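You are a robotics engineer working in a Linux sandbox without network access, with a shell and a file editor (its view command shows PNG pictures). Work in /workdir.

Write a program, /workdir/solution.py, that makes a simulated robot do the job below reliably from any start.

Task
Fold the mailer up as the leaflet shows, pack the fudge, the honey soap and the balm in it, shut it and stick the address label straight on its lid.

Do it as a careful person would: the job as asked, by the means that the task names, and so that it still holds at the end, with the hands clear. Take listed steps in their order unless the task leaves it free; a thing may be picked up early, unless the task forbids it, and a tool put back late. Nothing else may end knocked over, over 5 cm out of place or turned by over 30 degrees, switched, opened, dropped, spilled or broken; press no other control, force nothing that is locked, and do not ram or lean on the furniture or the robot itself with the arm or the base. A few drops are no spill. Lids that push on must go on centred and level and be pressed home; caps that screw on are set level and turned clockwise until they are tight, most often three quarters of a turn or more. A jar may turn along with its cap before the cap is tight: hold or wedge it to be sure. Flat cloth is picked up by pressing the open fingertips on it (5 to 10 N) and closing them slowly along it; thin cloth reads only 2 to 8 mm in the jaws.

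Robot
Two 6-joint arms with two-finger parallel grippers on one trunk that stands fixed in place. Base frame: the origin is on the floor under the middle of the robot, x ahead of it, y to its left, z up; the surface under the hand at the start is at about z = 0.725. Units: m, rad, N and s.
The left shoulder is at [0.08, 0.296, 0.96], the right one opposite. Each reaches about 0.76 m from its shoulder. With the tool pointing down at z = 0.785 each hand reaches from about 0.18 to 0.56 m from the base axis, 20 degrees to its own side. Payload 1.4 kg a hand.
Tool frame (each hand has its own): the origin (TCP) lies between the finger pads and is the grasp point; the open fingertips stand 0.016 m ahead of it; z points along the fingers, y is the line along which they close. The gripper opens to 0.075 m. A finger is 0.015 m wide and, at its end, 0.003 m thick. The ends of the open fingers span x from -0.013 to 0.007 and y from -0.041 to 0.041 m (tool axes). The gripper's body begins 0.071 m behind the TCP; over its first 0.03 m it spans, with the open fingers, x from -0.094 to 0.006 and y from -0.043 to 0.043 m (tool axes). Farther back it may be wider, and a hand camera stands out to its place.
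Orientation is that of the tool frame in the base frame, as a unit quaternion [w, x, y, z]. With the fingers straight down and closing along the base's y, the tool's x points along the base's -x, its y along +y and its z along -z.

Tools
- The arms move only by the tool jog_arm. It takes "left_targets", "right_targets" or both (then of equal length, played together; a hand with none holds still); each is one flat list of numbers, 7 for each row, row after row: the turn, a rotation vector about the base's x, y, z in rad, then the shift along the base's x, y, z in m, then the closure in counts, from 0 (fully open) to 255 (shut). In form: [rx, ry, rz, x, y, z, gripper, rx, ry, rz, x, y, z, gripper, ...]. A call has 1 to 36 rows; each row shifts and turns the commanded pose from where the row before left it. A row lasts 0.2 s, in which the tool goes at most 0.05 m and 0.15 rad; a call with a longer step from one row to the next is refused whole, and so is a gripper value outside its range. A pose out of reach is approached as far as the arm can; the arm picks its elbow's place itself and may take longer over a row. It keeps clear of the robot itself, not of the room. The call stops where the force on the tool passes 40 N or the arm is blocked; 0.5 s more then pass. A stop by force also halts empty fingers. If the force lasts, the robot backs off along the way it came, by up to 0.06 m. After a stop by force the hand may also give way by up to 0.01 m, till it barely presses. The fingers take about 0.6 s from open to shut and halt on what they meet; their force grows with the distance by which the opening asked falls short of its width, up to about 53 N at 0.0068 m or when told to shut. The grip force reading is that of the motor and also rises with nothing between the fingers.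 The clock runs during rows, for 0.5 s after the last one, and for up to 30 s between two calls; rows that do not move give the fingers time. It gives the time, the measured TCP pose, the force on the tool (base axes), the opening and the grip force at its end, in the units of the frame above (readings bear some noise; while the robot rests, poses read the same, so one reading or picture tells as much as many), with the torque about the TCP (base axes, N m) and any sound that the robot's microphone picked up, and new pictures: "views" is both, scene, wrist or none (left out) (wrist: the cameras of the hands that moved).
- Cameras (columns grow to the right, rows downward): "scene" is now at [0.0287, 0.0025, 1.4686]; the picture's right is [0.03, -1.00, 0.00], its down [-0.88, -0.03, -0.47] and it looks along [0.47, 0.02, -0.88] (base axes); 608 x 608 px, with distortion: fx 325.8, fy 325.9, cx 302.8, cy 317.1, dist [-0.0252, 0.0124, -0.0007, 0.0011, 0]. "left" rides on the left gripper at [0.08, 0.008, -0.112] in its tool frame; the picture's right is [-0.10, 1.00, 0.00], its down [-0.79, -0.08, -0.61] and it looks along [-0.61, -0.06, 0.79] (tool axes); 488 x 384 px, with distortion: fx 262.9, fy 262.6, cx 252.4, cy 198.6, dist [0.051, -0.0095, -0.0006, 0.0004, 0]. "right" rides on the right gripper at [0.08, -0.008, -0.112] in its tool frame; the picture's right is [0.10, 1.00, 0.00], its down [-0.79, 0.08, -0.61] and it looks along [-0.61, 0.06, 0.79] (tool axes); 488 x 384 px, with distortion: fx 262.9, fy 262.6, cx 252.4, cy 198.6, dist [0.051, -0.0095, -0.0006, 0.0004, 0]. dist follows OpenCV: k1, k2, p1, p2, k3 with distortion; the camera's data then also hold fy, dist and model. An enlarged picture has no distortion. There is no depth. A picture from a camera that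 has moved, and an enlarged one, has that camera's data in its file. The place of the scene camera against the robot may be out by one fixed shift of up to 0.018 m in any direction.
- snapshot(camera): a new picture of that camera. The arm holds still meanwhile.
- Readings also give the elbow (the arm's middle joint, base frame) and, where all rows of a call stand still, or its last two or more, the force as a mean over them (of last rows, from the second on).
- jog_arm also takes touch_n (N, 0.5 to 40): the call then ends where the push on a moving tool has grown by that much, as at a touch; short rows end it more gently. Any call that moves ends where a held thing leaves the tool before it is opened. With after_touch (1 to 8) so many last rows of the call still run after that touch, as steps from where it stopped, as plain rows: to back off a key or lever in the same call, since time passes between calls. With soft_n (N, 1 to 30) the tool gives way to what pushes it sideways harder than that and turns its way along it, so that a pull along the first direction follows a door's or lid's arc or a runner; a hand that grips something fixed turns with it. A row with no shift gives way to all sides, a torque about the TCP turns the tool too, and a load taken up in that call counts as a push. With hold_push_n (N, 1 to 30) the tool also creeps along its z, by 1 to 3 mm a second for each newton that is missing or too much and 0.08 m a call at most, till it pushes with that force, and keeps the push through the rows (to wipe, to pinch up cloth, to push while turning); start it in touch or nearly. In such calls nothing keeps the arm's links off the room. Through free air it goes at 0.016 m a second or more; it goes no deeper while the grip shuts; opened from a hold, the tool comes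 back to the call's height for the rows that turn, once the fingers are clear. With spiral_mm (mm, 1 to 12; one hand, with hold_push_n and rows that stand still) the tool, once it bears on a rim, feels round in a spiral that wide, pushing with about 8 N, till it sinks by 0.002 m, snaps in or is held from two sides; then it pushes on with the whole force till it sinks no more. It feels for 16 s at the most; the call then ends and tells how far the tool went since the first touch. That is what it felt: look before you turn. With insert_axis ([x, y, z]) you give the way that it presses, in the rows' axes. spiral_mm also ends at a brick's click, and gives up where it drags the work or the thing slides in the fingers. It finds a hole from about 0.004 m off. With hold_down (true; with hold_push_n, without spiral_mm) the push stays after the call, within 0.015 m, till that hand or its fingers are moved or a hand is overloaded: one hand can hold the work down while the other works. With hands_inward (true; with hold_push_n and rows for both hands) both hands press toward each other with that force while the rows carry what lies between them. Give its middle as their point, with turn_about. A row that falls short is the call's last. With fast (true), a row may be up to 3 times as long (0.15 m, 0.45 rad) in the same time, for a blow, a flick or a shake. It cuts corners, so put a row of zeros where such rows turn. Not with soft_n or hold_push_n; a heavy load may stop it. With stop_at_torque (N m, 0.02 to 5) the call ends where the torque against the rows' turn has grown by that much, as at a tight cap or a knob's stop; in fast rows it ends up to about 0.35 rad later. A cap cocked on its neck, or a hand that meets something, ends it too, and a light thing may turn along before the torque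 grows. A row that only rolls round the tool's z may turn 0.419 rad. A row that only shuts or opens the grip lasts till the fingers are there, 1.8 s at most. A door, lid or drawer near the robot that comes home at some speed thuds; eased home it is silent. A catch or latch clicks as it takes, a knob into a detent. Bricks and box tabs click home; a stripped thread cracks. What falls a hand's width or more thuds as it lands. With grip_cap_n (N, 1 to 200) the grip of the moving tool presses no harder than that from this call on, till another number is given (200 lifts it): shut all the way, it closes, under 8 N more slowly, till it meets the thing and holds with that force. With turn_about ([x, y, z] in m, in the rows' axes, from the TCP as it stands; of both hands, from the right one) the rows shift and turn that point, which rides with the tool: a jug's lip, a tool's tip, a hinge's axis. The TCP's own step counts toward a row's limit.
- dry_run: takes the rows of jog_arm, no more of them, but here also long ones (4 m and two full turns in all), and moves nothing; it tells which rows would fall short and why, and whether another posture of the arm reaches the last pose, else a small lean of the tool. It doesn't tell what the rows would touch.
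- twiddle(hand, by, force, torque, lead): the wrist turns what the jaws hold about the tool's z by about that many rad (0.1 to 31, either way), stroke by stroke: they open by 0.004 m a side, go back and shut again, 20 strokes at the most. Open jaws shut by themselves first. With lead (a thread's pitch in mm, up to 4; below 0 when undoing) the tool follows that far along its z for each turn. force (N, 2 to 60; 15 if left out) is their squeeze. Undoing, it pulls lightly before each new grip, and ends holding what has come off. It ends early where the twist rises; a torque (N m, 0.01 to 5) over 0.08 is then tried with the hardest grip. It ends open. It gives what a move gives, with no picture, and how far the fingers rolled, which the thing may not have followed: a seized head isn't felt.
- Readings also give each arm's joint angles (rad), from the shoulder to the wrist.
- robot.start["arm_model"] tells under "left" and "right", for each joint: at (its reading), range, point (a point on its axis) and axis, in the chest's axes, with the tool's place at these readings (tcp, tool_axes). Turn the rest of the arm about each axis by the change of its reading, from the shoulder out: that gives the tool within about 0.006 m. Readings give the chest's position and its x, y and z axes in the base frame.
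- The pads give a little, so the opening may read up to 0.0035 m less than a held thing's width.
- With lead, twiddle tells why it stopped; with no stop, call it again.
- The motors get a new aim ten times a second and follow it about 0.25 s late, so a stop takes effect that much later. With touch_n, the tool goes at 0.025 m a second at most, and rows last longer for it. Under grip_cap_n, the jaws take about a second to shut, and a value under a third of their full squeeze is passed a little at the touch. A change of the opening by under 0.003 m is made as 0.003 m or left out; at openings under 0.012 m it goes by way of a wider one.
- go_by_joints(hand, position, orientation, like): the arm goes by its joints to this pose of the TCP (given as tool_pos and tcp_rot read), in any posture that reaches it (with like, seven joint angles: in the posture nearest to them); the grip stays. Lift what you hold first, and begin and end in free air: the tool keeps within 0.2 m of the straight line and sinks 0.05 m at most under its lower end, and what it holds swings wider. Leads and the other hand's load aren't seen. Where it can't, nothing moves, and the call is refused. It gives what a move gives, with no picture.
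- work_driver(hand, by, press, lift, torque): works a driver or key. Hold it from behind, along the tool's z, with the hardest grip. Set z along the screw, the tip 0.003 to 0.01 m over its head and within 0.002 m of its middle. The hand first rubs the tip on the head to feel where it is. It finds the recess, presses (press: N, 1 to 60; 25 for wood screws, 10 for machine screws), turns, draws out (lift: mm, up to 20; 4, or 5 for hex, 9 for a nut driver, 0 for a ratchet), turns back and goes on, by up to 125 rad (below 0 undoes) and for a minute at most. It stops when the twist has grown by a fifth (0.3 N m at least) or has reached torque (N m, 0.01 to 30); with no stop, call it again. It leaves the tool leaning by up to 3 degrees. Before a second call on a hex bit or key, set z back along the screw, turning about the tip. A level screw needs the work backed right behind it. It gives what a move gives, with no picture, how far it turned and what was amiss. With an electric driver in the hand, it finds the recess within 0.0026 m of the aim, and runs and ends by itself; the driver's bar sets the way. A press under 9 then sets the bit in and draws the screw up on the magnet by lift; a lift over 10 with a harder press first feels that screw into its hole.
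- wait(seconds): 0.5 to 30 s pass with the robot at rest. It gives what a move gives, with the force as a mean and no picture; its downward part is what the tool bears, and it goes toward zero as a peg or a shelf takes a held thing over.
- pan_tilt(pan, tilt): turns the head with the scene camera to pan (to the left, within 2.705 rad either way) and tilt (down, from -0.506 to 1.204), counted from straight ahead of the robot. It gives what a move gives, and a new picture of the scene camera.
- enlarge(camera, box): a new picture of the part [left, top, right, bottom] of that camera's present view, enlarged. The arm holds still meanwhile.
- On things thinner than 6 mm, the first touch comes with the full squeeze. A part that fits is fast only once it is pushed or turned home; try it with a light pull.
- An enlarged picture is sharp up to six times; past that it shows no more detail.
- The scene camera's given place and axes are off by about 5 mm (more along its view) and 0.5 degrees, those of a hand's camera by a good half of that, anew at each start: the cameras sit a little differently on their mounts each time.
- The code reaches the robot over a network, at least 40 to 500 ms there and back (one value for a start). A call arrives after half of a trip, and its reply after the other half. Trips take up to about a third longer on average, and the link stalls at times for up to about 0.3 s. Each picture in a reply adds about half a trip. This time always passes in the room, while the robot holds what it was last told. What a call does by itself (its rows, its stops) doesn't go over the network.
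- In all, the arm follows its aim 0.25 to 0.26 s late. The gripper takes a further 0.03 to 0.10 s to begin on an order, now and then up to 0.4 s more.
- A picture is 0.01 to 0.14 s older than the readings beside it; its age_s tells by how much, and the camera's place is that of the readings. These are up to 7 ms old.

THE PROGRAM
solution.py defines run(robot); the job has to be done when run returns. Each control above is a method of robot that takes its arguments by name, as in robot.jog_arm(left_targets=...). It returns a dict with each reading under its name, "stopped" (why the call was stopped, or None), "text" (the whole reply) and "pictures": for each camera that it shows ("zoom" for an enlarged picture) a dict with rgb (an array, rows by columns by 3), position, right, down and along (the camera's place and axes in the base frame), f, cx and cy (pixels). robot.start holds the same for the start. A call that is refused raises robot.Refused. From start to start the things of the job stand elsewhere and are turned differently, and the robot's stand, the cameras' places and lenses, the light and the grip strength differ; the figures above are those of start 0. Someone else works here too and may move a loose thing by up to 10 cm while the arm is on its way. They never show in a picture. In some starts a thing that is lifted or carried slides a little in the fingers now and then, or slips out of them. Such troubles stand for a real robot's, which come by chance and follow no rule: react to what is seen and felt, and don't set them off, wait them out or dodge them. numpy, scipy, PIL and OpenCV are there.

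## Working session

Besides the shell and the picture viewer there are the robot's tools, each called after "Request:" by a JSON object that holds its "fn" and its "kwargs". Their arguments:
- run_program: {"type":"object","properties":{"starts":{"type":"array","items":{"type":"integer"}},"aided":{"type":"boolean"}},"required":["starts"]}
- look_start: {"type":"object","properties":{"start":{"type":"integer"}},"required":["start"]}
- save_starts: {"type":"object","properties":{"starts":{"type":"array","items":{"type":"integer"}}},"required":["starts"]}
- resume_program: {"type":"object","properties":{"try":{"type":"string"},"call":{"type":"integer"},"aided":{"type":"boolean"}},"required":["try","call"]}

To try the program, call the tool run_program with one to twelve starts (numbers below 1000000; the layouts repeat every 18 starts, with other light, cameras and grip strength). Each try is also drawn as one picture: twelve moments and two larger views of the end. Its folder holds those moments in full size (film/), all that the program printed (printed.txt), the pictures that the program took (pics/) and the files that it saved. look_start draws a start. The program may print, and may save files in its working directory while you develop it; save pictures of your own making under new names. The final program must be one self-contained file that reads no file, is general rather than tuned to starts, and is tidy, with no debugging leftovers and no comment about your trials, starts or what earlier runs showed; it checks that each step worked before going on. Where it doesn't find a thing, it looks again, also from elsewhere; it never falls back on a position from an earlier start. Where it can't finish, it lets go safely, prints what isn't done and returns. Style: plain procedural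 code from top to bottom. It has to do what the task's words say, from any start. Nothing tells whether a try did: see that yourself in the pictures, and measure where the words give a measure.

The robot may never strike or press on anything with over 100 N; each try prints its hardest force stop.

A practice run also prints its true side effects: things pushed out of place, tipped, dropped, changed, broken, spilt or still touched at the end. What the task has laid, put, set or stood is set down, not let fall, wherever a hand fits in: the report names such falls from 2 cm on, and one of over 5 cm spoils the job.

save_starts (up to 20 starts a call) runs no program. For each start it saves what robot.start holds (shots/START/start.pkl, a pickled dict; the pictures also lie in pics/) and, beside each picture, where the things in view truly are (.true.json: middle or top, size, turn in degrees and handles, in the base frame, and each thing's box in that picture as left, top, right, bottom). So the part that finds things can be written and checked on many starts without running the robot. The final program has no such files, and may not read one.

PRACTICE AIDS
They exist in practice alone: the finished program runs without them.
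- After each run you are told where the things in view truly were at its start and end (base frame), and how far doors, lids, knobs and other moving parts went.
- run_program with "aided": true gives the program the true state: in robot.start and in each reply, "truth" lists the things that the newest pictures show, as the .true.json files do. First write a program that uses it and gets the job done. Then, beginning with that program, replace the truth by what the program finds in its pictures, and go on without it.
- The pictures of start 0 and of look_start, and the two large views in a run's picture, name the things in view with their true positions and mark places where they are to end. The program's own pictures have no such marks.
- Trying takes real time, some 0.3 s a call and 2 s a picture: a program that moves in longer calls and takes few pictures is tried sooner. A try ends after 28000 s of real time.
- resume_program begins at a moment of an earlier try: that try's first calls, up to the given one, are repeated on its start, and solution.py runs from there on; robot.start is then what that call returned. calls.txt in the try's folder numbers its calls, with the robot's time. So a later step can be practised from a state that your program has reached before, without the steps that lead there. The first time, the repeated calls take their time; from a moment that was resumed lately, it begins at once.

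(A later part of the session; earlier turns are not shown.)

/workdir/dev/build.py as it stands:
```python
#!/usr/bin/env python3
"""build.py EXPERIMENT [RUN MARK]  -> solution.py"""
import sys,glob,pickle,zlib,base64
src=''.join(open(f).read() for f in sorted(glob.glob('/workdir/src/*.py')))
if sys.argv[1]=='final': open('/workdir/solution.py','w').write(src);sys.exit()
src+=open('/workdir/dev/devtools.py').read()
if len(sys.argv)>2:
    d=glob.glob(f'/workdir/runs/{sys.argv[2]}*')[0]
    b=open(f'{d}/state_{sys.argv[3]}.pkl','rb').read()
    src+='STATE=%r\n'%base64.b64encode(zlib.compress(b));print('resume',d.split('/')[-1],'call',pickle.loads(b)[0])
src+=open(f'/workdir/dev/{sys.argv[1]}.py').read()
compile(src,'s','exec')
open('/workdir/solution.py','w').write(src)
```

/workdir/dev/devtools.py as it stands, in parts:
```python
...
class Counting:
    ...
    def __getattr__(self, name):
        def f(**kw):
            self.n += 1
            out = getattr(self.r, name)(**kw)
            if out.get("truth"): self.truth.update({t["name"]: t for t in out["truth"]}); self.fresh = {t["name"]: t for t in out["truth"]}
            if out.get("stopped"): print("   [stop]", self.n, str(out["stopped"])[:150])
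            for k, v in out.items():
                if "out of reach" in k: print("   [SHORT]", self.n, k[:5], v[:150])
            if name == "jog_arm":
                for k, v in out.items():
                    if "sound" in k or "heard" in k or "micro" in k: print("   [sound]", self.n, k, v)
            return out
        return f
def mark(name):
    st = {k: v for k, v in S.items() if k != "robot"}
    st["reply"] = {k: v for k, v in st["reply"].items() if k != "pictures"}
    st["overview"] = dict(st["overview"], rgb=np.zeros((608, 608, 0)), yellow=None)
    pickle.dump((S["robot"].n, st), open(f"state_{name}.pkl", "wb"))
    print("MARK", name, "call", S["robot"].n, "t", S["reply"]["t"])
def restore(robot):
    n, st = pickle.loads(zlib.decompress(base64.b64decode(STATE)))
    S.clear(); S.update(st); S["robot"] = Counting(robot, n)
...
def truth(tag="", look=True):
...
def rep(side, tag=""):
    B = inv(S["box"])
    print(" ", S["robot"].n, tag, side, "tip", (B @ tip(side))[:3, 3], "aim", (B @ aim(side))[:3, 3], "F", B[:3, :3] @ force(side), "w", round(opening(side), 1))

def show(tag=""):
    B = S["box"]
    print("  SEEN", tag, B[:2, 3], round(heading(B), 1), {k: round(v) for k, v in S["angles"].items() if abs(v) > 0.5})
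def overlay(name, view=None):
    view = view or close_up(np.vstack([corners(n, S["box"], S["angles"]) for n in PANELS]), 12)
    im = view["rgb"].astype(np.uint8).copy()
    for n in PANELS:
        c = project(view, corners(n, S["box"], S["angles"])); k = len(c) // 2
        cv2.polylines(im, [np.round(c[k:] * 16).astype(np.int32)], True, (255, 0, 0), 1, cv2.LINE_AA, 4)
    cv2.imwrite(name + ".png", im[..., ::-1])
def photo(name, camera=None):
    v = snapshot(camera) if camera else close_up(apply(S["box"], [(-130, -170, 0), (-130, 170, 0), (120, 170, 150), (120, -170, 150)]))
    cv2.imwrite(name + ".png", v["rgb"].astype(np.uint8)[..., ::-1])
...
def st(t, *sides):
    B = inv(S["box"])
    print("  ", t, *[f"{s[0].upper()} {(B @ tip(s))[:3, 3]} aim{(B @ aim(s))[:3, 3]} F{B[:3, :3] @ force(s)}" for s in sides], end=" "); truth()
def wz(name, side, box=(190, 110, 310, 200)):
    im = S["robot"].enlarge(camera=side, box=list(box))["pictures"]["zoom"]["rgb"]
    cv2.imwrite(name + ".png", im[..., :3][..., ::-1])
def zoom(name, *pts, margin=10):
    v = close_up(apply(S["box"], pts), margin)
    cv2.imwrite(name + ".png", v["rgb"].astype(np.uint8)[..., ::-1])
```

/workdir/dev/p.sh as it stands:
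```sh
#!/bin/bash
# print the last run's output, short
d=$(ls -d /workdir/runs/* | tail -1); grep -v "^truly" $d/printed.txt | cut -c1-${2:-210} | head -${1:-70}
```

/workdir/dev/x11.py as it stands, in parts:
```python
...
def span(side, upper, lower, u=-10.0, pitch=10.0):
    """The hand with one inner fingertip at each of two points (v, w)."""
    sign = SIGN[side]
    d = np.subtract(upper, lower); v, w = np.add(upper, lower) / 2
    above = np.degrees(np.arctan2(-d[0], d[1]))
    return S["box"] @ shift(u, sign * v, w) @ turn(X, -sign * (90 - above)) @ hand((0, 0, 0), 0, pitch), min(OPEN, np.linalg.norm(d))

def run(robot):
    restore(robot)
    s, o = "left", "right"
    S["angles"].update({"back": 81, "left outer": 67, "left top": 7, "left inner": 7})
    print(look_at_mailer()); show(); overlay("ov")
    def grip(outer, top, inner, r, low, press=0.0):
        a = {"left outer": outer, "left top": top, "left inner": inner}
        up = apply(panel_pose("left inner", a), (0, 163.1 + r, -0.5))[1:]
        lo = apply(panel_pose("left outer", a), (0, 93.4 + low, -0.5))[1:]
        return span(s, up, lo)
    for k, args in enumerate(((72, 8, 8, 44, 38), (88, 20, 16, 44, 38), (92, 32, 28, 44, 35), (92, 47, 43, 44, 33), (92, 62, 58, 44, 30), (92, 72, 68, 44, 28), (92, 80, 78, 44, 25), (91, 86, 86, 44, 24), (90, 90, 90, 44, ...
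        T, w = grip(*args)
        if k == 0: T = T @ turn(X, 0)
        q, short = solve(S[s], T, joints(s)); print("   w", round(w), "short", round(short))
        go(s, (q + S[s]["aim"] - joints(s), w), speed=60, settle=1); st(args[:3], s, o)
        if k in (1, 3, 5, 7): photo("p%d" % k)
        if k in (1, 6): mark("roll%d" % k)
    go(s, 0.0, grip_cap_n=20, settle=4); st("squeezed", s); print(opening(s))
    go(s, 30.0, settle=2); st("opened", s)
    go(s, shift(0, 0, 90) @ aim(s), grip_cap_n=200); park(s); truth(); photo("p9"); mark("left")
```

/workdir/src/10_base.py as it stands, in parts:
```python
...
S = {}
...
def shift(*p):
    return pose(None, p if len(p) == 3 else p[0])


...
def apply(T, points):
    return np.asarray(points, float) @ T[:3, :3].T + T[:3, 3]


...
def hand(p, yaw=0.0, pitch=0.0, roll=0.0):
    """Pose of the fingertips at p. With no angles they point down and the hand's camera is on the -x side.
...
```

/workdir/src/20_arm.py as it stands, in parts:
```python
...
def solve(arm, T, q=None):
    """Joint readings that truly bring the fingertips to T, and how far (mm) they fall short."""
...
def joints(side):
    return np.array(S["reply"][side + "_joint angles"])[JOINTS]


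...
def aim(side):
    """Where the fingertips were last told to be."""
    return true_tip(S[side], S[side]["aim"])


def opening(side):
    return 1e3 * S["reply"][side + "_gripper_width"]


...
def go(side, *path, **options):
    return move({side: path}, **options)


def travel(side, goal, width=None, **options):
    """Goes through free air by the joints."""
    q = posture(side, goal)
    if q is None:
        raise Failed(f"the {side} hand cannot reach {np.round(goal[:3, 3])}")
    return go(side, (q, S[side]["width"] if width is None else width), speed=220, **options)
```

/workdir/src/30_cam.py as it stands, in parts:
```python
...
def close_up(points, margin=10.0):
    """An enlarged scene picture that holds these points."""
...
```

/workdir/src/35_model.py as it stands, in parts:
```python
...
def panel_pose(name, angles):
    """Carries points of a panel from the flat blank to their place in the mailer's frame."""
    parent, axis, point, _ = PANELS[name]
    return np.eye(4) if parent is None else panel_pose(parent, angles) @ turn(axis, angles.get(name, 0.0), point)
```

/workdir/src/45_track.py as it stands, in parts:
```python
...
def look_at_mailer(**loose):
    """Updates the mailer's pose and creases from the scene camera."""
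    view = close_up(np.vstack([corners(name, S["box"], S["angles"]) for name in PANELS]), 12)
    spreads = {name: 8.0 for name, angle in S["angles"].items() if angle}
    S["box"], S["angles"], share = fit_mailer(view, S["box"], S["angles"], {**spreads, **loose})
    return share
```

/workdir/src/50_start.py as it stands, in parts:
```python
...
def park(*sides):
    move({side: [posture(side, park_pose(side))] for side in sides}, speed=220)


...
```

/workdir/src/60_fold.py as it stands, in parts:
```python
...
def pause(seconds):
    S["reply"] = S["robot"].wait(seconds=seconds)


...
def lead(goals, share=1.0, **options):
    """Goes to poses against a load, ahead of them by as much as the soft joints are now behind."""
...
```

View /workdir/pics/m.png

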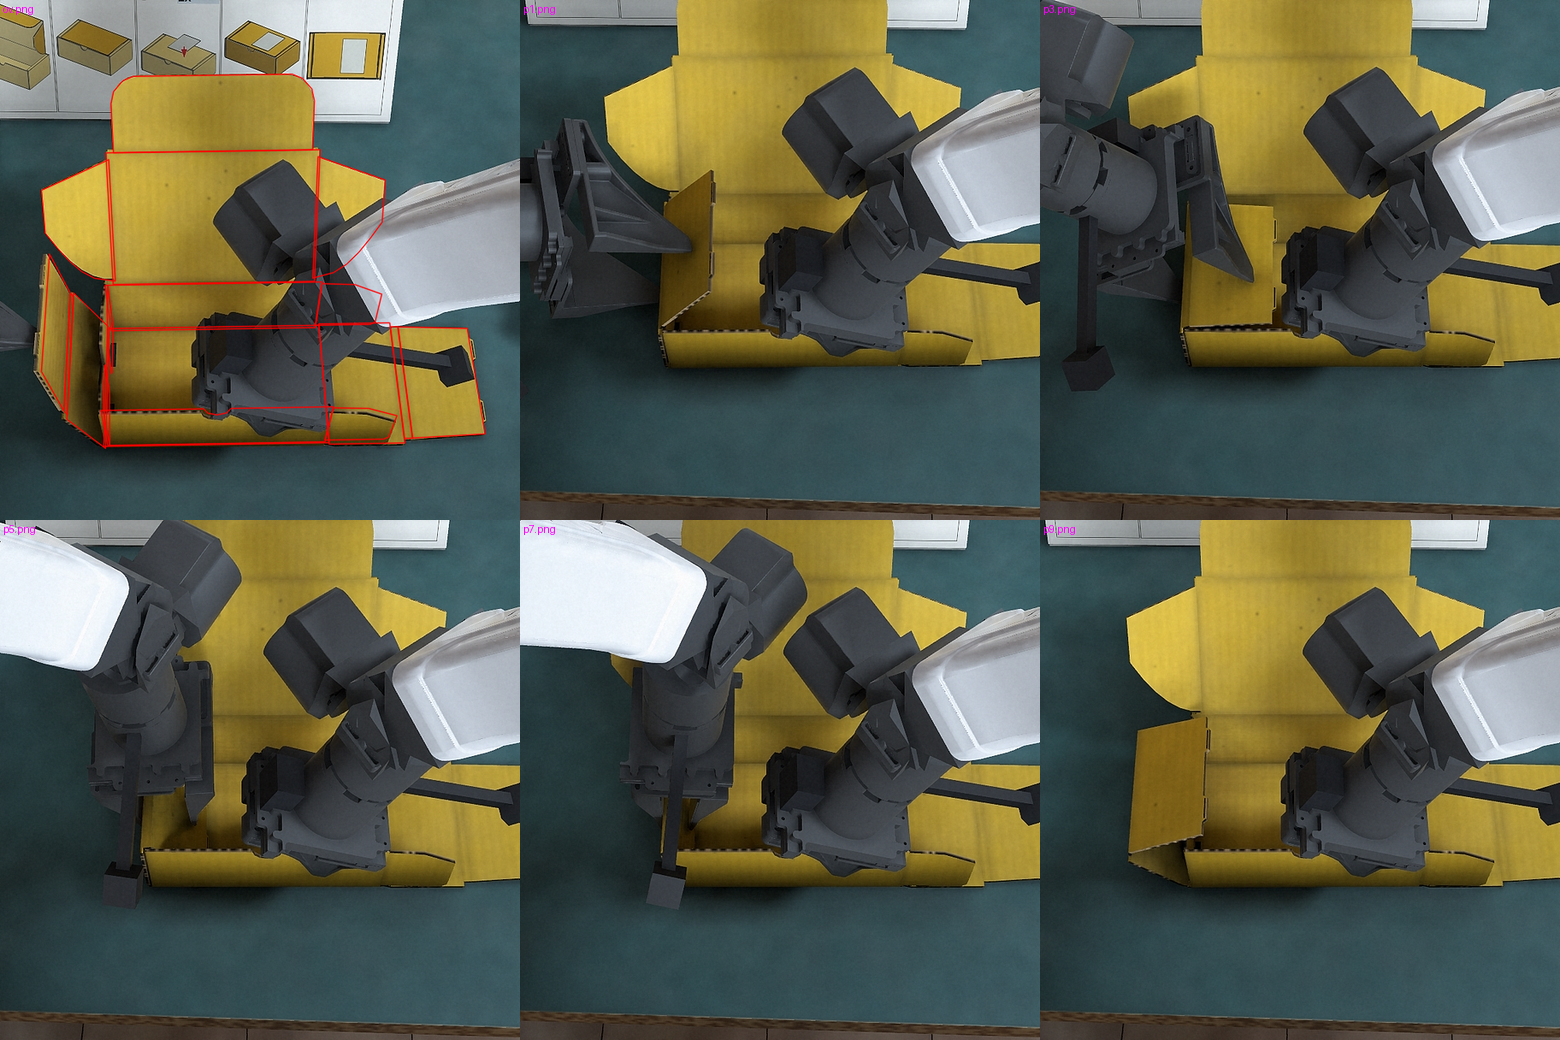

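```bash
cd /workdir && python3 - <<'EOF'
s=open('dev/x11.py').read()
head=s[:s.index('def run(robot)')]
open('dev/x11b.py','w').write(head+'''
def run(robot):
    restore(robot)
    s, o = "left", "right"
    def grip(outer, top, inner, r, low, press=0.0):
        a = {"left outer": outer, "left top": top, "left inner": inner}
        up = apply(panel_pose("left inner", a), (0, 163.1 + r, -0.5))[1:]
        lo = apply(panel_pose("left outer", a), (0, 93.4 + low, -0.5))[1:]
        return span(s, up, lo)
    go(o, 25.0, settle=1); go(o, aim(o) @ shift(0, 0, -70), speed=120); st("holder off", s); park(o)
    for args in ((91, 84, 84, 44, 24), (90, 87, 87, 44, 22)):
        T, w = grip(*args)
        q, short = solve(S[s], T, joints(s))
        go(s, (q + S[s]["aim"] - joints(s), w), speed=60, settle=1); st(args[:3], s)
    T, w = grip(90, 90, 90, 44, 21)
    lead({s: T}, settle=1); st("level", s)
    go(s, 0.0, grip_cap_n=10, settle=5); st("squeezed", s); print(opening(s), S["reply"]["left_gripper_force"])
    for d in (3, 3, 3, 3):
        go(s, shift(0, 0, -d) @ aim(s), speed=20, settle=1); st("down", s); print(opening(s), S["reply"]["text"][-300:] if "lick" in S["reply"]["text"] else "")
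    go(s, 30.0, settle=2); st("opened", s)
    go(s, shift(0, 0, 90) @ aim(s), grip_cap_n=200); park(s); truth(); photo("p9"); mark("left")
''')
EOF
python3 dev/build.py x11b 051 roll6
```

```text
resume 051_start0 call 376
```

Request:
{"fn": "resume_program", "kwargs": {"try": "051_start0", "call": 376, "aided": true}}

```text
start 0: the program ran to its end; ended at 497 s after 26 calls; force stops 1, the hardest at 46 N; side effects: hp fudge was dropped, not set down; fudge was let fall 15 cm into its place; picture: runs/052_start0/film.png
truly, at the start (base frame, m): mailer middle [0.406, -0.031, 0.726], turned -90.0 degrees; fudge middle [0.55, 0.192, 0.734], turned 158.0 degrees; mailer inside top [0.41, -0.031, 0.728], turned -90.0 degrees; honey soap middle [0.38, 0.367, 0.734], turned -55.0 degrees; balm middle [0.502, 0.295, 0.734], turned 175.0 degrees; address label middle [0.464, -0.336, 0.8], turned -123.0 degrees; mailer left inner wall middle [0.405, 0.164, 0.726], turned to 0.0 degrees (shut 90.0, open 0.0); mailer left wall top middle [0.405, 0.129, 0.726], turned to 0.0 degrees (shut 90.0, open 0.0); mailer left outer wall middle [0.406, 0.094, 0.726], turned to -0.0 degrees (shut 90.0, open 0.0); label feeder middle [0.498, -0.358, 0.762], turned -123.0 degrees; mailer left front ear middle [0.319, 0.084, 0.726], turned to -0.0 degrees (shut 90.0, open 0.0); mailer left back ear middle [0.492, 0.085, 0.726], turned to 0.0 degrees (shut 90.0, open 0.0); mailer left lid wing middle [0.58, 0.075, 0.726], turned to 0.0 degrees (shut 90.0, open 0.0); mailer front wall middle [0.318, -0.031, 0.726], turned to 0.0 degrees (shut 90.0, open 0.0); mailer right inner wall middle [0.406, -0.225, 0.726], turned to 0.0 degrees (shut 90.0, open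 0.0); mailer back wall middle [0.494, -0.03, 0.726], turned to -0.0 degrees (shut 90.0, open 0.0)
truly, at the end (base frame, m): mailer middle [0.399, 0.002, 0.726], turned -88.0 degrees; fudge middle [0.455, 0.325, 0.734], turned -99.0 degrees; mailer inside top [0.403, 0.002, 0.728], turned -88.0 degrees; honey soap middle [0.389, 0.321, 0.734], turned -54.0 degrees; balm middle [0.498, 0.275, 0.734], turned 176.0 degrees; address label middle [0.464, -0.336, 0.8], turned -123.0 degrees; label feeder middle [0.498, -0.358, 0.762], turned -123.0 degrees; mailer right inner wall middle [0.405, -0.192, 0.728], turned to -0.0 degrees (shut 90.0, open 0.0); mailer right wall top middle [0.404, -0.158, 0.727], turned to 0.7 degrees (shut 90.0, open 0.0); mailer right front ear middle [0.342, -0.114, 0.756], turned to -0.9 degrees (shut 90.0, open 0.0); mailer left lid wing middle [0.485, 0.109, 0.839], turned to 17.4 degrees (shut 90.0, open 0.0); mailer left wall top middle [0.397, 0.092, 0.791], turned to 69.5 degrees (shut 90.0, open 0.0); mailer right lid wing middle [0.497, -0.1, 0.835], turned to 0.1 degrees (shut 90.0, open 0.0)
truly, parts that move: mailer left inner wall turns from 90 (shut) to 0 (open) degrees: 0 at the start, 0 to 109.2 on the way, 109.2 at the end; mailer left wall top turns from 90 (shut) to 0 (open) degrees: 0 at the start, 0 to 78.9 on the way, 69.5 at the end; mailer left outer wall turns from 90 (shut) to 0 (open) degrees: -0 at the start, -0 to 90.4 on the way, 89.8 at the end; mailer left front ear turns from 90 (shut) to 0 (open) degrees: -0 at the start, -0 to 90.1 on the way, 89.5 at the end; mailer left back ear turns from 90 (shut) to 0 (open) degrees: 0 at the start, 0 to 93.3 on the way, 89.5 at the end; mailer left lid wing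 turns from 90 (shut) to 0 (open) degrees: 0 at the start, 0 to 17.4 on the way, 17.4 at the end; mailer front wall turns from 90 (shut) to 0 (open) degrees: 0 at the start, 0 to 90.9 on the way, 83.5 at the end; mailer right inner wall turns from 90 (shut) to 0 (open) degrees: 0 at the start, 0 to 0 on the way, -0 at the end
   holder off L [-12.8  81.6  26.1] aim[-13.3  81.8  29.4] F[-0.9  3.1  4. ] T 379  box[395, 4, 726],-88,0 B=83 F=85 Lbe=93 Lfe=90 Li=81 Lw=17 Lo=90 Lt=79 Rfe=-1
   (91, 84, 84) L [-8.6 79.  24.6] aim[-10.7  85.4  27.1] F[-2.   1.7  1.3] T 382  box[399, -5, 726],-89,0 B=83 F=84 Lbe=89 Lfe=89 Li=102 Lw=17 Lo=89 Lt=71 L=-26 Rfe=-1
   (90, 87, 87) L [-9.9 88.6 19.3] aim[-12.1  94.   24.8] F[ 1.7 -1.9  0.8] T 384  box[398, -1, 726],-88,0 B=82 F=84 Lbe=90 Lfe=90 Li=109 Lw=17 Lo=90 Lt=71 L=-26 Rfe=-1
   level L [-9.9 90.2 22.1] aim[-12.2  95.4  27.1] F[-1.8  2.6  1. ] T 386  box[399, 2, 728],-88,1 B=83 F=84 Lbe=90 Lfe=90 Li=109 Lw=17 Lo=90 Lt=71 L=-26 Rfe=-1
   squeezed L [-8.9 90.  22.5] aim[-12.2  95.4  27.1] F[ 2.2 -1.1  2. ] T 388  box[399, 2, 728],-88,1 B=83 F=84 Lbe=90 Lfe=90 Li=109 Lw=17 Lo=90 Lt=71 L=-26 Rfe=-1
13.899999999999999 8.6
   down L [-8.9 89.5 21.2] aim[-12.2  95.5  24.1] F[-0.1 -0.5  3.5] T 390  box[399, 2, 728],-88,1 B=83 F=84 Lbe=90 Lfe=90 Li=109 Lw=17 Lo=90 Lt=72 L=-26 Rfe=-1
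13.899999999999999 
   down L [-9.3 89.9 19. ] aim[-12.2  95.5  21.1] F[0.1 1.2 4.7] T 392  box[399, 2, 727],-88,0 B=83 F=84 Lbe=90 Lfe=90 Li=108 Lw=17 Lo=90 Lt=72 L=-26 Rfe=-1
14.4 
   down L [-9.  89.7 17.4] aim[-12.2  95.5  18.1] F[-2.8  3.2 10.8] T 394  box[399, 2, 726],-88,0 B=83 F=84 Lbe=90 Lfe=90 Li=108 Lw=17 Lo=90 Lt=72 L=-26 Rfe=-1
14.4 
   down L [-9.4 89.5 17. ] aim[-12.2  95.5  15.1] F[-2.2  3.  17.3] T 396  box[399, 2, 726],-88,0 B=83 F=84 Lbe=90 Lfe=90 Li=108 Lw=17 Lo=90 Lt=72 L=-26 Rfe=-1
14.4 
   opened L [-10.2  93.4  11.3] aim[-12.2  95.5  15.1] F[ 0.1 -0.2  1. ] T 398  box[399, 2, 726],-88,0 B=83 F=84 Lbe=90 Lfe=90 Li=109 Lw=17 Lo=90 Lt=70 L=-26 Rfe=-1
T 401  box[399, 2, 726],-88,0 Lw=17 Lt=70 Rfe=-1 Rt=1
MARK left call 402 t 496.5
```

```bash
cd /workdir && grep -i -n "click\|sound\|thud" runs/052_start0/calls.txt | head; tail -5 runs/052_start0/calls.txt | cut -c1-300; python3 - <<'EOF'
s=open('dev/x11.py').read()
head=s[:s.index('def run(robot)')]
open('dev/x11c.py','w').write(head+'''
def run(robot):
    restore(robot)
    s, o = "left", "right"
    S["angles"].update({"left outer": 90, "left top": 72, "left inner": 108, "front": 84, "back": 82})
    print(look_at_mailer()); show(); overlay("ov")
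    P = S["box"] @ hand((0, 88, 68), -90, 10)
    travel(s, shift(0, 0, 50) @ P, 0.0); go(s, shift(0, 0, 12) @ P, settle=1); lead({s: shift(0, 0, 5) @ P}, settle=1); st("above", s)
    for d in (6, 3, 3, 3, 3, 3):
        go(s, shift(0, 0, -d) @ aim(s), speed=20, settle=2); st("down", s); print([k for k in S["reply"] if not k.startswith(("left", "right"))])
    print(S["reply"]["text"][:1500])
    pause(3); st("held", s)
    go(s, shift(0, 0, 90) @ aim(s)); park(s); truth(); photo("p9"); mark("left")
''')
EOF
python3 dev/build.py x11c 052 left
```

```text
398 492.1 s enlarge
399 493.5 s jog_arm
400 496.5 s jog_arm
401 496.7 s enlarge
402 496.9 s enlarge
resume 052_start0 call 402
```

Request:
{"fn": "resume_program", "kwargs": {"try": "052_start0", "call": 402, "aided": true}}

```text
start 0: the program ran to its end; ended at 522 s after 24 calls; force stops 0; side effects: hp fudge was dropped, not set down; fudge was let fall 15 cm into its place; picture: runs/053_start0/film.png
truly, at the start (base frame, m): mailer middle [0.406, -0.031, 0.726], turned -90.0 degrees; fudge middle [0.55, 0.192, 0.734], turned 158.0 degrees; mailer inside top [0.41, -0.031, 0.728], turned -90.0 degrees; honey soap middle [0.38, 0.367, 0.734], turned -55.0 degrees; balm middle [0.502, 0.295, 0.734], turned 175.0 degrees; address label middle [0.464, -0.336, 0.8], turned -123.0 degrees; mailer left inner wall middle [0.405, 0.164, 0.726], turned to 0.0 degrees (shut 90.0, open 0.0); mailer left wall top middle [0.405, 0.129, 0.726], turned to 0.0 degrees (shut 90.0, open 0.0); mailer left outer wall middle [0.406, 0.094, 0.726], turned to -0.0 degrees (shut 90.0, open 0.0); label feeder middle [0.498, -0.358, 0.762], turned -123.0 degrees; mailer left front ear middle [0.319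, 0.084, 0.726], turned to -0.0 degrees (shut 90.0, open 0.0); mailer left back ear middle [0.492, 0.085, 0.726], turned to 0.0 degrees (shut 90.0, open 0.0); mailer left lid wing middle [0.58, 0.075, 0.726], turned to 0.0 degrees (shut 90.0, open 0.0); mailer front wall middle [0.318, -0.031, 0.726], turned to 0.0 degrees (shut 90.0, open 0.0); mailer right inner wall middle [0.406, -0.225, 0.726], turned to 0.0 degrees (shut 90.0, open 0.0); mailer back wall middle [0.494, -0.03, 0.726], turned to -0.0 degrees (shut 90.0, open 0.0)
truly, at the end (base frame, m): mailer middle [0.399, 0.002, 0.726], turned -88.0 degrees; fudge middle [0.455, 0.325, 0.734], turned -99.0 degrees; mailer inside top [0.403, 0.002, 0.728], turned -88.0 degrees; honey soap middle [0.389, 0.321, 0.734], turned -54.0 degrees; balm middle [0.498, 0.275, 0.734], turned 176.0 degrees; address label middle [0.464, -0.336, 0.8], turned -123.0 degrees; label feeder middle [0.498, -0.358, 0.762], turned -123.0 degrees; mailer right inner wall middle [0.405, -0.192, 0.728], turned to -0.0 degrees (shut 90.0, open 0.0); mailer right wall top middle [0.404, -0.158, 0.727], turned to 0.7 degrees (shut 90.0, open 0.0); mailer right front ear middle [0.342, -0.114, 0.756], turned to -0.9 degrees (shut 90.0, open 0.0); mailer left lid wing middle [0.485, 0.109, 0.839], turned to 17.3 degrees (shut 90.0, open 0.0); mailer left wall top middle [0.397, 0.092, 0.791], turned to 69.6 degrees (shut 90.0, open 0.0); mailer right lid wing middle [0.497, -0.1, 0.835], turned to 0.1 degrees (shut 90.0, open 0.0)
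truly, parts that move: mailer left inner wall turns from 90 (shut) to 0 (open) degrees: 0 at the start, 0 to 109.2 on the way, 108.7 at the end; mailer left wall top turns from 90 (shut) to 0 (open) degrees: 0 at the start, 0 to 78.9 on the way, 69.6 at the end; mailer left outer wall turns from 90 (shut) to 0 (open) degrees: -0 at the start, -0 to 90.4 on the way, 89.8 at the end; mailer left front ear turns from 90 (shut) to 0 (open) degrees: -0 at the start, -0 to 90 on the way, 89.5 at the end; mailer left back ear turns from 90 (shut) to 0 (open) degrees: 0 at the start, 0 to 92.6 on the way, 89.5 at the end; mailer left lid wing turns from 90 (shut) to 0 (open) degrees: 0 at the start, 0 to 17.4 on the way, 17.3 at the end; mailer front wall turns from 90 (shut) to 0 (open) degrees: 0 at the start, 0 to 90.9 on the way, 83.4 at the end; mailer right inner wall turns from 90 (shut) to 0 (open) degrees: 0 at the start, 0 to 0 on the way, -0 at the end
 89.  69.3] F[-0.6  2.  10. ] T 412  box[399, 2, 726],-88,0 B=83 F=84 Lbe=90 Lfe=90 Li=109 Lw=17 Lo=90 Lt=70 L=-26 T=-1
['stopped', 'text', 't', 'chest position', 'chest axes', 'head pan, tilt', 'stops so far', 'truth', 'pictures']
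   down L [-1.  87.4 67.8] aim[-2.4 89.  66.3] F[ 0.9  0.5 14.9] T 414  box[399, 2, 726],-88,0 B=83 F=84 Lbe=90 Lfe=90 Li=109 Lw=17 Lo=90 Lt=70 L=-26 T=-1
['stopped', 'text', 't', 'chest position', 'chest axes', 'head pan, tilt', 'stops so far', 'truth', 'pictures']
   down L [-0.7 88.9 66.7] aim[-2.4 89.  63.3] F[-1.   2.  19.5] T 416  box[399, 2, 726],-88,0 B=83 F=84 Lbe=90 Lfe=90 Li=109 Lw=17 Lo=90 Lt=70 L=-26 T=-1
['stopped', 'text', 't', 'chest position', 'chest axes', 'head pan, tilt', 'stops so far', 'truth', 'pictures']
   down L [-1.8 88.7 65.5] aim[-2.5 89.  60.3] F[-0.6 -0.1 23.8] T 418  box[399, 2, 726],-88,0 B=83 F=83 Lbe=90 Lfe=90 Li=109 Lw=17 Lo=90 Lt=70 L=-26 T=-1
['stopped', 'text', 't', 'chest position', 'chest axes', 'head pan, tilt', 'stops so far', 'truth', 'pictures']
   down L [-2.1 89.4 64.9] aim[-2.5 89.  57.3] F[-1.7  1.3 27.4] T 420  box[399, 2, 726],-88,0 B=83 F=83 Lbe=90 Lfe=90 Li=108 Lw=17 Lo=90 Lt=70 L=-26 T=-1
['stopped', 'text', 't', 'chest position', 'chest axes', 'head pan, tilt', 'stops so far', 'truth', 'pictures']
t: 512.7
left_tool_pos: [0.3918, 0.0843, 0.8084]
left_tcp_rot: [0.09, 0.679, 0.727, -0.057]
left_contact_force: [-1.7, 1.2, 27.4]
left_mean force: [-1.73, 0.81, 27.58]
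left_torque: [0.04, 0.17, -0.04]
left_gripper_width: 0.0
left_gripper_force: 40.5
left_joint angles: [0.604, 0.585, 0.0, 1.754, 0.639, 1.433, -0.887]
left_elbow: [0.1961, 0.2059, 1.18]
right_tool_pos: [0.2939, -0.4679, 1.0049]
right_tcp_rot: [0.016, 0.153, 0.987, -0.053]
right_contact_force: [0.8, -0.2, 0.3]
right_mean force: [0.63, -0.59, -0.01]
right_torque: [0.01, -0.04, -0.02]
right_gripper_width: 0.0251
right_gripper_force: 0.1
right_joint angles: [-0.538, 0.161, 0.0, 1.55, 1.361, 1.656, -0.234]
right_elbow: [0.113, -0.3319, 1.221]
left joints allow a turn about the tool's z of: [1.047, -3.142]
chest position: [-0.0004, -0.0002, 0.9599]
chest axes: [[1.0, 0.0, 0.0004], [0.0, 1.0, 0.0001], [-0.0004, -0.0001, 1.0]]
head pan, tilt: [0.033, 1.079]
stops so far: 5, the hardest at 46 N
   held L [-2.1 89.4 64.9] aim[-2.5 89.  57.3] F[-2.1  1.5 27.7] T 422  box[399, 2, 726],-88,0 B=83 F=83 Lbe=90 Lfe=90 Li=108 Lw=17 Lo=90 Lt=70 L=-26 T=-1
T 425  box[399, 2, 726],-88,0 Lw=17 Lt=70 Rfe=-1 Rt=1
MARK left call 426 t 521.6
```

```bash
cd /workdir && dev/p.sh 24 260
```

```text
0.7970660146699267
  SEEN  [420.5   0.2] 1.7 {'left wing': 18, 'back': 84, 'lid': -28, 'front': 84, 'left front ear': 88, 'left back ear': 91, 'left outer': 89, 'left top': 68, 'left inner': 108}
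   above L [ 0.8 87.5 73.4] aim[-2.4 89.  78.3] F[-3.   1.5 -0.6] T 408  box[399, 2, 726],-88,0 B=83 F=84 Lbe=90 Lfe=90 Li=109 Lw=17 Lo=90 Lt=70 L=-26 T=-1
   down L [-1.3 88.2 68.6] aim[-2.4 89.  72.3] F[ 1.4 -0.6  7.7] T 410  box[399, 2, 726],-88,0 B=83 F=84 Lbe=90 Lfe=90 Li=109 Lw=17 Lo=90 Lt=70 L=-26 T=-1
['stopped', 'text', 't', 'chest position', 'chest axes', 'head pan, tilt', 'stops so far', 'truth', 'pictures']
   down L [-1.2 88.  67.8] aim[-2.4 89.  69.3] F[-0.6  2.  10. ] T 412  box[399, 2, 726],-88,0 B=83 F=84 Lbe=90 Lfe=90 Li=109 Lw=17 Lo=90 Lt=70 L=-26 T=-1
['stopped', 'text', 't', 'chest position', 'chest axes', 'head pan, tilt', 'stops so far', 'truth', 'pictures']
   down L [-1.  87.4 67.8] aim[-2.4 89.  66.3] F[ 0.9  0.5 14.9] T 414  box[399, 2, 726],-88,0 B=83 F=84 Lbe=90 Lfe=90 Li=109 Lw=17 Lo=90 Lt=70 L=-26 T=-1
['stopped', 'text', 't', 'chest position', 'chest axes', 'head pan, tilt', 'stops so far', 'truth', 'pictures']
   down L [-0.7 88.9 66.7] aim[-2.4 89.  63.3] F[-1.   2.  19.5] T 416  box[399, 2, 726],-88,0 B=83 F=84 Lbe=90 Lfe=90 Li=109 Lw=17 Lo=90 Lt=70 L=-26 T=-1
['stopped', 'text', 't', 'chest position', 'chest axes', 'head pan, tilt', 'stops so far', 'truth', 'pictures']
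   down L [-1.8 88.7 65.5] aim[-2.5 89.  60.3] F[-0.6 -0.1 23.8] T 418  box[399, 2, 726],-88,0 B=83 F=83 Lbe=90 Lfe=90 Li=109 Lw=17 Lo=90 Lt=70 L=-26 T=-1
['stopped', 'text', 't', 'chest position', 'chest axes', 'head pan, tilt', 'stops so far', 'truth', 'pictures']
   down L [-2.1 89.4 64.9] aim[-2.5 89.  57.3] F[-1.7  1.3 27.4] T 420  box[399, 2, 726],-88,0 B=83 F=83 Lbe=90 Lfe=90 Li=108 Lw=17 Lo=90 Lt=70 L=-26 T=-1
['stopped', 'text', 't', 'chest position', 'chest axes', 'head pan, tilt', 'stops so far', 'truth', 'pictures']
t: 512.7
left_tool_pos: [0.3918, 0.0843, 0.8084]
left_tcp_rot: [0.09, 0.679, 0.727, -0.057]
left_contact_force: [-1.7, 1.2, 27.4]
left_mean force: [-1.73, 0.81, 27.58]
left_torque: [0.04, 0.17, -0.04]
left_gripper_width: 0.0
left_gripper_force: 40.5
left_joint angles: [0.604, 0.585, 0.0, 1.754, 0.639, 1.433, -0.887]
```

```bash
cd /workdir && python3 - <<'EOF'
s=open('dev/devtools.py').read()
s=s.replace('''            if name == "jog_arm":
                for k, v in out.items():
                    if "sound" in k or "heard" in k or "micro" in k: print("   [sound]", self.n, k, v)
''','''            if name in ("jog_arm", "wait"):
                for line in out["text"].split("\\n"):
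                    if not re.match(r"t:|left[_ ]|right[_ ]|chest|head pan|stops so far|stopped|truth|picture", line) and line.strip(): print("   [note]", self.n, line[:160])
''')
open('dev/devtools.py','w').write(s)
EOF
python3 dev/build.py x11b 051 roll6
```

```text
resume 051_start0 call 376
```

Request:
{"fn": "resume_program", "kwargs": {"try": "051_start0", "call": 376, "aided": true}}

```text
start 0: the program ran to its end; ended at 497 s after 26 calls; force stops 0; side effects: gift front is still touched; gift left side is still touched; gift left inner is still touched; picture: runs/054_start0/film.png
truly, at the start (base frame, m): mailer middle [0.406, -0.031, 0.726], turned -90.0 degrees; fudge middle [0.55, 0.192, 0.734], turned 158.0 degrees; mailer inside top [0.41, -0.031, 0.728], turned -90.0 degrees; honey soap middle [0.38, 0.367, 0.734], turned -55.0 degrees; balm middle [0.502, 0.295, 0.734], turned 175.0 degrees; address label middle [0.464, -0.336, 0.8], turned -123.0 degrees; mailer left inner wall middle [0.405, 0.164, 0.726], turned to 0.0 degrees (shut 90.0, open 0.0); mailer left wall top middle [0.405, 0.129, 0.726], turned to 0.0 degrees (shut 90.0, open 0.0); mailer left outer wall middle [0.406, 0.094, 0.726], turned to -0.0 degrees (shut 90.0, open 0.0); label feeder middle [0.498, -0.358, 0.762], turned -123.0 degrees; mailer left front ear middle [0.319, 0.084, 0.726], turned to -0.0 degrees (shut 90.0, open 0.0); mailer left back ear middle [0.492, 0.085, 0.726], turned to 0.0 degrees (shut 90.0, open 0.0); mailer left lid wing middle [0.58, 0.075, 0.726], turned to 0.0 degrees (shut 90.0, open 0.0); mailer front wall middle [0.318, -0.031, 0.726], turned to 0.0 degrees (shut 90.0, open 0.0); mailer right inner wall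 middle [0.406, -0.225, 0.726], turned to 0.0 degrees (shut 90.0, open 0.0); mailer back wall middle [0.494, -0.03, 0.726], turned to -0.0 degrees (shut 90.0, open 0.0)
truly, at the end (base frame, m): mailer middle [0.259, 0.408, 0.923], turned -92.0 degrees; fudge middle [0.455, 0.325, 0.734], turned -99.0 degrees; honey soap middle [0.389, 0.321, 0.734], turned -54.0 degrees; balm middle [0.498, 0.275, 0.734], turned 176.0 degrees; address label middle [0.464, -0.336, 0.8], turned -123.0 degrees; mailer left front ear middle [0.27, 0.48, 0.995], turned to 89.2 degrees (shut 90.0, open 0.0); mailer left outer wall middle [0.289, 0.492, 0.966], turned to 88.6 degrees (shut 90.0, open 0.0); mailer left inner wall middle [0.295, 0.472, 0.964], turned to 94.0 degrees (shut 90.0, open 0.0); mailer left wall top middle [0.317, 0.484, 0.982], turned to 59.8 degrees (shut 90.0, open 0.0); mailer front wall middle [0.251, 0.389, 0.988], turned to 80.4 degrees (shut 90.0, open 0.0); mailer back wall middle [0.319, 0.415, 0.889], turned to 80.4 degrees (shut 90.0, open 0.0); mailer left lid wing middle [0.407, 0.507, 0.935], turned to 17.4 degrees (shut 90.0, open 0.0); mailer lid middle [0.403, 0.409, 0.899], turned to -25.8 degrees (shut 90.0, open 0.0); mailer right front ear middle [0.245, 0.279, 0.956], turned to -0.8 degrees (shut 90.0, open 0.0); mailer right outer wall middle [0.255, 0.288, 0.888], turned to 1.1 degrees (shut 90.0, open 0.0); mailer right back ear middle [0.315, 0.307, 0.853], turned to -10.0 degrees (shut 90.0, open 0.0)
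truly, parts that move: mailer left inner wall turns from 90 (shut) to 0 (open) degrees: 0 at the start, 0 to 111.5 on the way, 94 at the end; mailer left wall top turns from 90 (shut) to 0 (open) degrees: 0 at the start, 0 to 78.8 on the way, 59.8 at the end; mailer left outer wall turns from 90 (shut) to 0 (open) degrees: -0 at the start, -0 to 90.4 on the way, 88.6 at the end; mailer left front ear turns from 90 (shut) to 0 (open) degrees: -0 at the start, -0 to 90 on the way, 89.2 at the end; mailer left back ear turns from 90 (shut) to 0 (open) degrees: 0 at the start, 0 to 92.6 on the way, 89.2 at the end; mailer left lid wing turns from 90 (shut) to 0 (open) degrees: 0 at the start, 0 to 17.4 on the way, 17.4 at the end; mailer front wall turns from 90 (shut) to 0 (open) degrees: 0 at the start, 0 to 90.9 on the way, 80.4 at the end; mailer right inner wall turns from 90 (shut) to 0 (open) degrees: 0 at the start, 0 to 0 on the way, 0 at the end
   holder off L [-12.5  81.3  26.8] aim[-13.3  81.8  29.4] F[-1.   2.9  4. ] T 379  box[395, 4, 726],-88,0 B=83 F=85 Lbe=93 Lfe=90 Li=81 Lw=17 Lo=90 Lt=79 Rfe=-1
   [stop] 381 stopped in row 2 (left hand): the held thing left the tool; the commanded pose is now the measured one
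   (91, 84, 84) L [-8.6 78.1 24. ] aim[-8.6 78.1 24. ] F[-1.7  1.1  1.9] T 382  box[399, -7, 726],-89,0 B=83 F=84 Lbe=89 Lfe=89 Li=102 Lw=17 Lo=89 Lt=71 L=-26 Rfe=-1
   (90, 87, 87) L [-8.1 83.9 21.8] aim[-10.   87.7  22.4] F[ 0.7 -1.   0. ] T 384  box[400, -3, 727],-88,0 B=82 F=84 Lbe=90 Lfe=90 Li=109 Lw=17 Lo=90 Lt=69 L=-26 Rfe=-1
   level L [-9.5 88.5 22.6] aim[-11.9  93.8  22.2] F[-1.3  1.1  1.3] T 386  box[400, 0, 727],-88,0 B=82 F=84 Lbe=90 Lfe=90 Li=111 Lw=17 Lo=90 Lt=69 L=-26 Rfe=-1
   squeezed L [-8.6 88.7 23. ] aim[-11.9  93.8  22.2] F[-2.3  2.7  2.3] T 388  box[400, 0, 727],-88,0 B=82 F=84 Lbe=90 Lfe=90 Li=112 Lw=17 Lo=90 Lt=68 L=-26 Rfe=-1
13.899999999999999 7.9
   down L [-8.8 88.8 21.1] aim[-11.9  93.8  19.3] F[ 0.7 -0.5  5.5] T 390  box[400, 0, 726],-88,0 B=82 F=84 Lbe=90 Lfe=90 Li=111 Lw=17 Lo=90 Lt=69 L=-26 Rfe=-1
14.3 
   down L [-8.7 88.7 20.6] aim[-11.9  93.9  16.3] F[ 0.   0.1 11.4] T 392  box[400, 0, 726],-88,0 B=82 F=84 Lbe=90 Lfe=90 Li=111 Lw=17 Lo=90 Lt=69 L=-26 Rfe=-1
14.3 
   down L [-8.8 88.8 19.3] aim[-11.9  93.9  13.3] F[-2.7  1.3 14.4] T 394  box[400, 0, 726],-88,0 B=82 F=84 Lbe=90 Lfe=90 Li=110 Lw=17 Lo=90 Lt=70 L=-26 Rfe=-1
14.3 
   down L [-8.9 88.9 18.1] aim[-11.9  93.9  10.3] F[-0.1  1.2 17.8] T 396  box[400, 0, 726],-88,0 B=82 F=84 Lbe=90 Lfe=90 Li=109 Lw=17 Lo=90 Lt=71 L=-26 Rfe=-1
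14.4 
   opened L [-11.6  92.2  10.6] aim[-11.9  93.9  10.3] F[ 1.3 -0.8  1.4] T 398  box[398, 8, 726],-89,0 B=82 F=83 Lbe=89 Lfe=89 Li=100 Lw=17 Lo=89 Lt=69 L=-26 Rfe=-1
T 401  box[259, 408, 923],-92,58 B=80 F=80 Lbe=89 Lfe=89 Li=94 Lw=17 Lo=89 Lt=60 L=-26 Rfe=-1
MARK left call 402 t 496.4
```

```bash
cd /workdir && cat > solution.py <<'EOF'
import re
def run(robot):
    for line in robot.start["text"].split("\n"):
        if not re.match(r"left[_ ]|right[_ ]|chest|head pan|truth|picture", line): print(line[:200])
    print(list(robot.start))
EOF
sed -n 377,400p runs/052_start0/calls.txt | tr '\n' ';'
```

```text
377 473.7 s jog_arm;378 474.9 s jog_arm;379 475.1 s enlarge;380 478.8 s jog_arm;381 480.4 s jog_arm;382 480.5 s enlarge;383 481.7 s jog_arm;384 481.8 s enlarge;385 483.0 s jog_arm;386 483.1 s enlarge;387 485.3 s jog_arm;388 485.4 s enlarge;389 486.5 s jog_arm;390 486.7 s enlarge;391 487.8 s jog_arm;392 487.9 s enlarge;393 489.1 s jog_arm;394 489.2 s enlarge;395 490.4 s jog_arm;396 490.5 s enlarge;397 492.0 s jog_arm;398 492.1 s enlarge;399 493.5 s jog_arm;400 496.5 s jog_arm;
```

Request:
{"fn": "resume_program", "kwargs": {"try": "052_start0", "call": 383}}

```text
start 0: the program ran to its end; ended at 482 s after 0 calls; force stops 0; side effects: gift left side is still touched; gift left inner is still touched; hp fudge was dropped, not set down; fudge was let fall 15 cm into its place; picture: runs/055_start0/film.png
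truly, at the start (base frame, m): mailer middle [0.406, -0.031, 0.726], turned -90.0 degrees; fudge middle [0.55, 0.192, 0.734], turned 158.0 degrees; mailer inside top [0.41, -0.031, 0.728], turned -90.0 degrees; honey soap middle [0.38, 0.367, 0.734], turned -55.0 degrees; balm middle [0.502, 0.295, 0.734], turned 175.0 degrees; address label middle [0.464, -0.336, 0.8], turned -123.0 degrees; mailer left inner wall middle [0.405, 0.164, 0.726], turned to 0.0 degrees (shut 90.0, open 0.0); mailer left wall top middle [0.405, 0.129, 0.726], turned to 0.0 degrees (shut 90.0, open 0.0); mailer left outer wall middle [0.406, 0.094, 0.726], turned to -0.0 degrees (shut 90.0, open 0.0); label feeder middle [0.498, -0.358, 0.762], turned -123.0 degrees; mailer left front ear middle [0.319, 0.084, 0.726], turned to -0.0 degrees (shut 90.0, open 0.0); mailer left back ear middle [0.492, 0.085, 0.726], turned to 0.0 degrees (shut 90.0, open 0.0); mailer left lid wing middle [0.58, 0.075, 0.726], turned to 0.0 degrees (shut 90.0, open 0.0); mailer front wall middle [0.318, -0.031, 0.726], turned to 0.0 degrees (shut 90.0, open 0.0); mailer right inner wall middle [0.406, -0.225, 0.726], turned to 0.0 degrees (shut 90.0, open 0.0); mailer back wall middle [0.494, -0.03, 0.726], turned to -0.0 degrees (shut 90.0, open 0.0)
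truly, at the end (base frame, m): mailer middle [0.398, -0.001, 0.726], turned -88.0 degrees; fudge middle [0.455, 0.325, 0.734], turned -99.0 degrees; mailer inside top [0.402, -0.001, 0.728], turned -88.0 degrees; honey soap middle [0.389, 0.321, 0.734], turned -54.0 degrees; balm middle [0.498, 0.275, 0.734], turned 176.0 degrees; address label middle [0.464, -0.336, 0.8], turned -123.0 degrees; mailer left outer wall middle [0.394, 0.092, 0.758], turned to 90.1 degrees (shut 90.0, open 0.0); mailer left inner wall middle [0.394, 0.086, 0.761], turned to 109.0 degrees (shut 90.0, open 0.0); mailer left front ear middle [0.359, 0.088, 0.759], turned to 89.7 degrees (shut 90.0, open 0.0); mailer left wall top middle [0.394, 0.089, 0.791], turned to 71.1 degrees (shut 90.0, open 0.0); mailer front wall middle [0.338, -0.003, 0.758], turned to 83.8 degrees (shut 90.0, open 0.0); mailer back wall middle [0.458, 0.002, 0.758], turned to 82.5 degrees (shut 90.0, open 0.0); mailer left lid wing middle [0.483, 0.107, 0.839], turned to 17.4 degrees (shut 90.0, open 0.0); mailer lid middle [0.493, 0.003, 0.835], turned to -25.6 degrees (shut 90.0, open 0.0); mailer right front ear middle [0.342, -0.118, 0.756], turned to -0.9 degrees (shut 90.0, open 0.0); mailer right outer wall middle [0.403, -0.126, 0.727], turned to 0.0 degrees (shut 90.0, open 0.0)
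truly, parts that move: mailer left inner wall turns from 90 (shut) to 0 (open) degrees: 0 at the start, 0 to 109 on the way, 109 at the end; mailer left wall top turns from 90 (shut) to 0 (open) degrees: 0 at the start, 0 to 78.9 on the way, 71.1 at the end; mailer left outer wall turns from 90 (shut) to 0 (open) degrees: -0 at the start, -0 to 90.2 on the way, 90.1 at the end; mailer left front ear turns from 90 (shut) to 0 (open) degrees: -0 at the start, -0 to 89.8 on the way, 89.7 at the end; mailer left back ear turns from 90 (shut) to 0 (open) degrees: 0 at the start, 0 to 92.6 on the way, 89.7 at the end; mailer left lid wing turns from 90 (shut) to 0 (open) degrees: 0 at the start, 0 to 17.4 on the way, 17.4 at the end; mailer front wall turns from 90 (shut) to 0 (open) degrees: 0 at the start, 0 to 90.9 on the way, 83.8 at the end; mailer right inner wall turns from 90 (shut) to 0 (open) degrees: 0 at the start, 0 to 0 on the way, 0 at the end
t: 481.7
stops so far: 5, the hardest at 46 N
['stopped', 'text', 't', 'left_tool_pos', 'left_tcp_rot', 'left_contact_force', 'left_torque', 'left_gripper_width', 'left_gripper_force', 'left_joint angles', 'left_elbow', 'right_tool_pos', 'right_tcp_rot', 'right_contact_force', 'right_torque', 'right_gripper_width', 'right_gripper_force', 'right_joint angles', 'right_elbow', "left joints allow a turn about the tool's z of", 'chest position', 'chest axes', 'head pan, tilt', 'stops so far', 'pictures', 'arm_model']
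```

```bash
cd /workdir && python3 - <<'EOF'
s=open('dev/x11.py').read()
head=s[:s.index('def run(robot)')]
open('dev/x11c.py','w').write(head+'''
def ang():
    close_up(apply(S["box"], [(-130, -200, 0), (200, 200, 150)])); t = S["robot"].truth
    return [t["mailer left " + n]["now"] for n in ("outer wall", "wall top", "inner wall")], t["mailer front wall"]["now"], t["mailer back wall"]["now"]
def run(robot):
    restore(robot)
    s, o = "left", "right"
    S["angles"].update({"left outer": 90, "left top": 72, "left inner": 108, "front": 84, "back": 82})
    print(look_at_mailer()); show()
    zoom("slot", (-50, 70, 0), (50, 95, 60))
    for v in (86, 83):
        P = S["box"] @ hand((0, v, 68), 0, 12)
        travel(s, shift(0, 0, 50) @ P, 0.0); go(s, shift(0, 0, 12) @ P, settle=1); lead({s: shift(0, 0, 5) @ P}, settle=1); rep(s, "above")
        wz("w%d" % v, s)
        for d in (6, 4, 4, 4, 4, 3):
            go(s, shift(0, 0, -d) @ aim(s), speed=20, settle=2); rep(s); print("      ", ang())
        pause(3)
        go(s, shift(0, 0, 90) @ aim(s)); print(ang())
    park(s); truth(); photo("p9"); mark("left")
''')
EOF
python3 dev/build.py x11c 052 left
```

```text
resume 052_start0 call 402
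```

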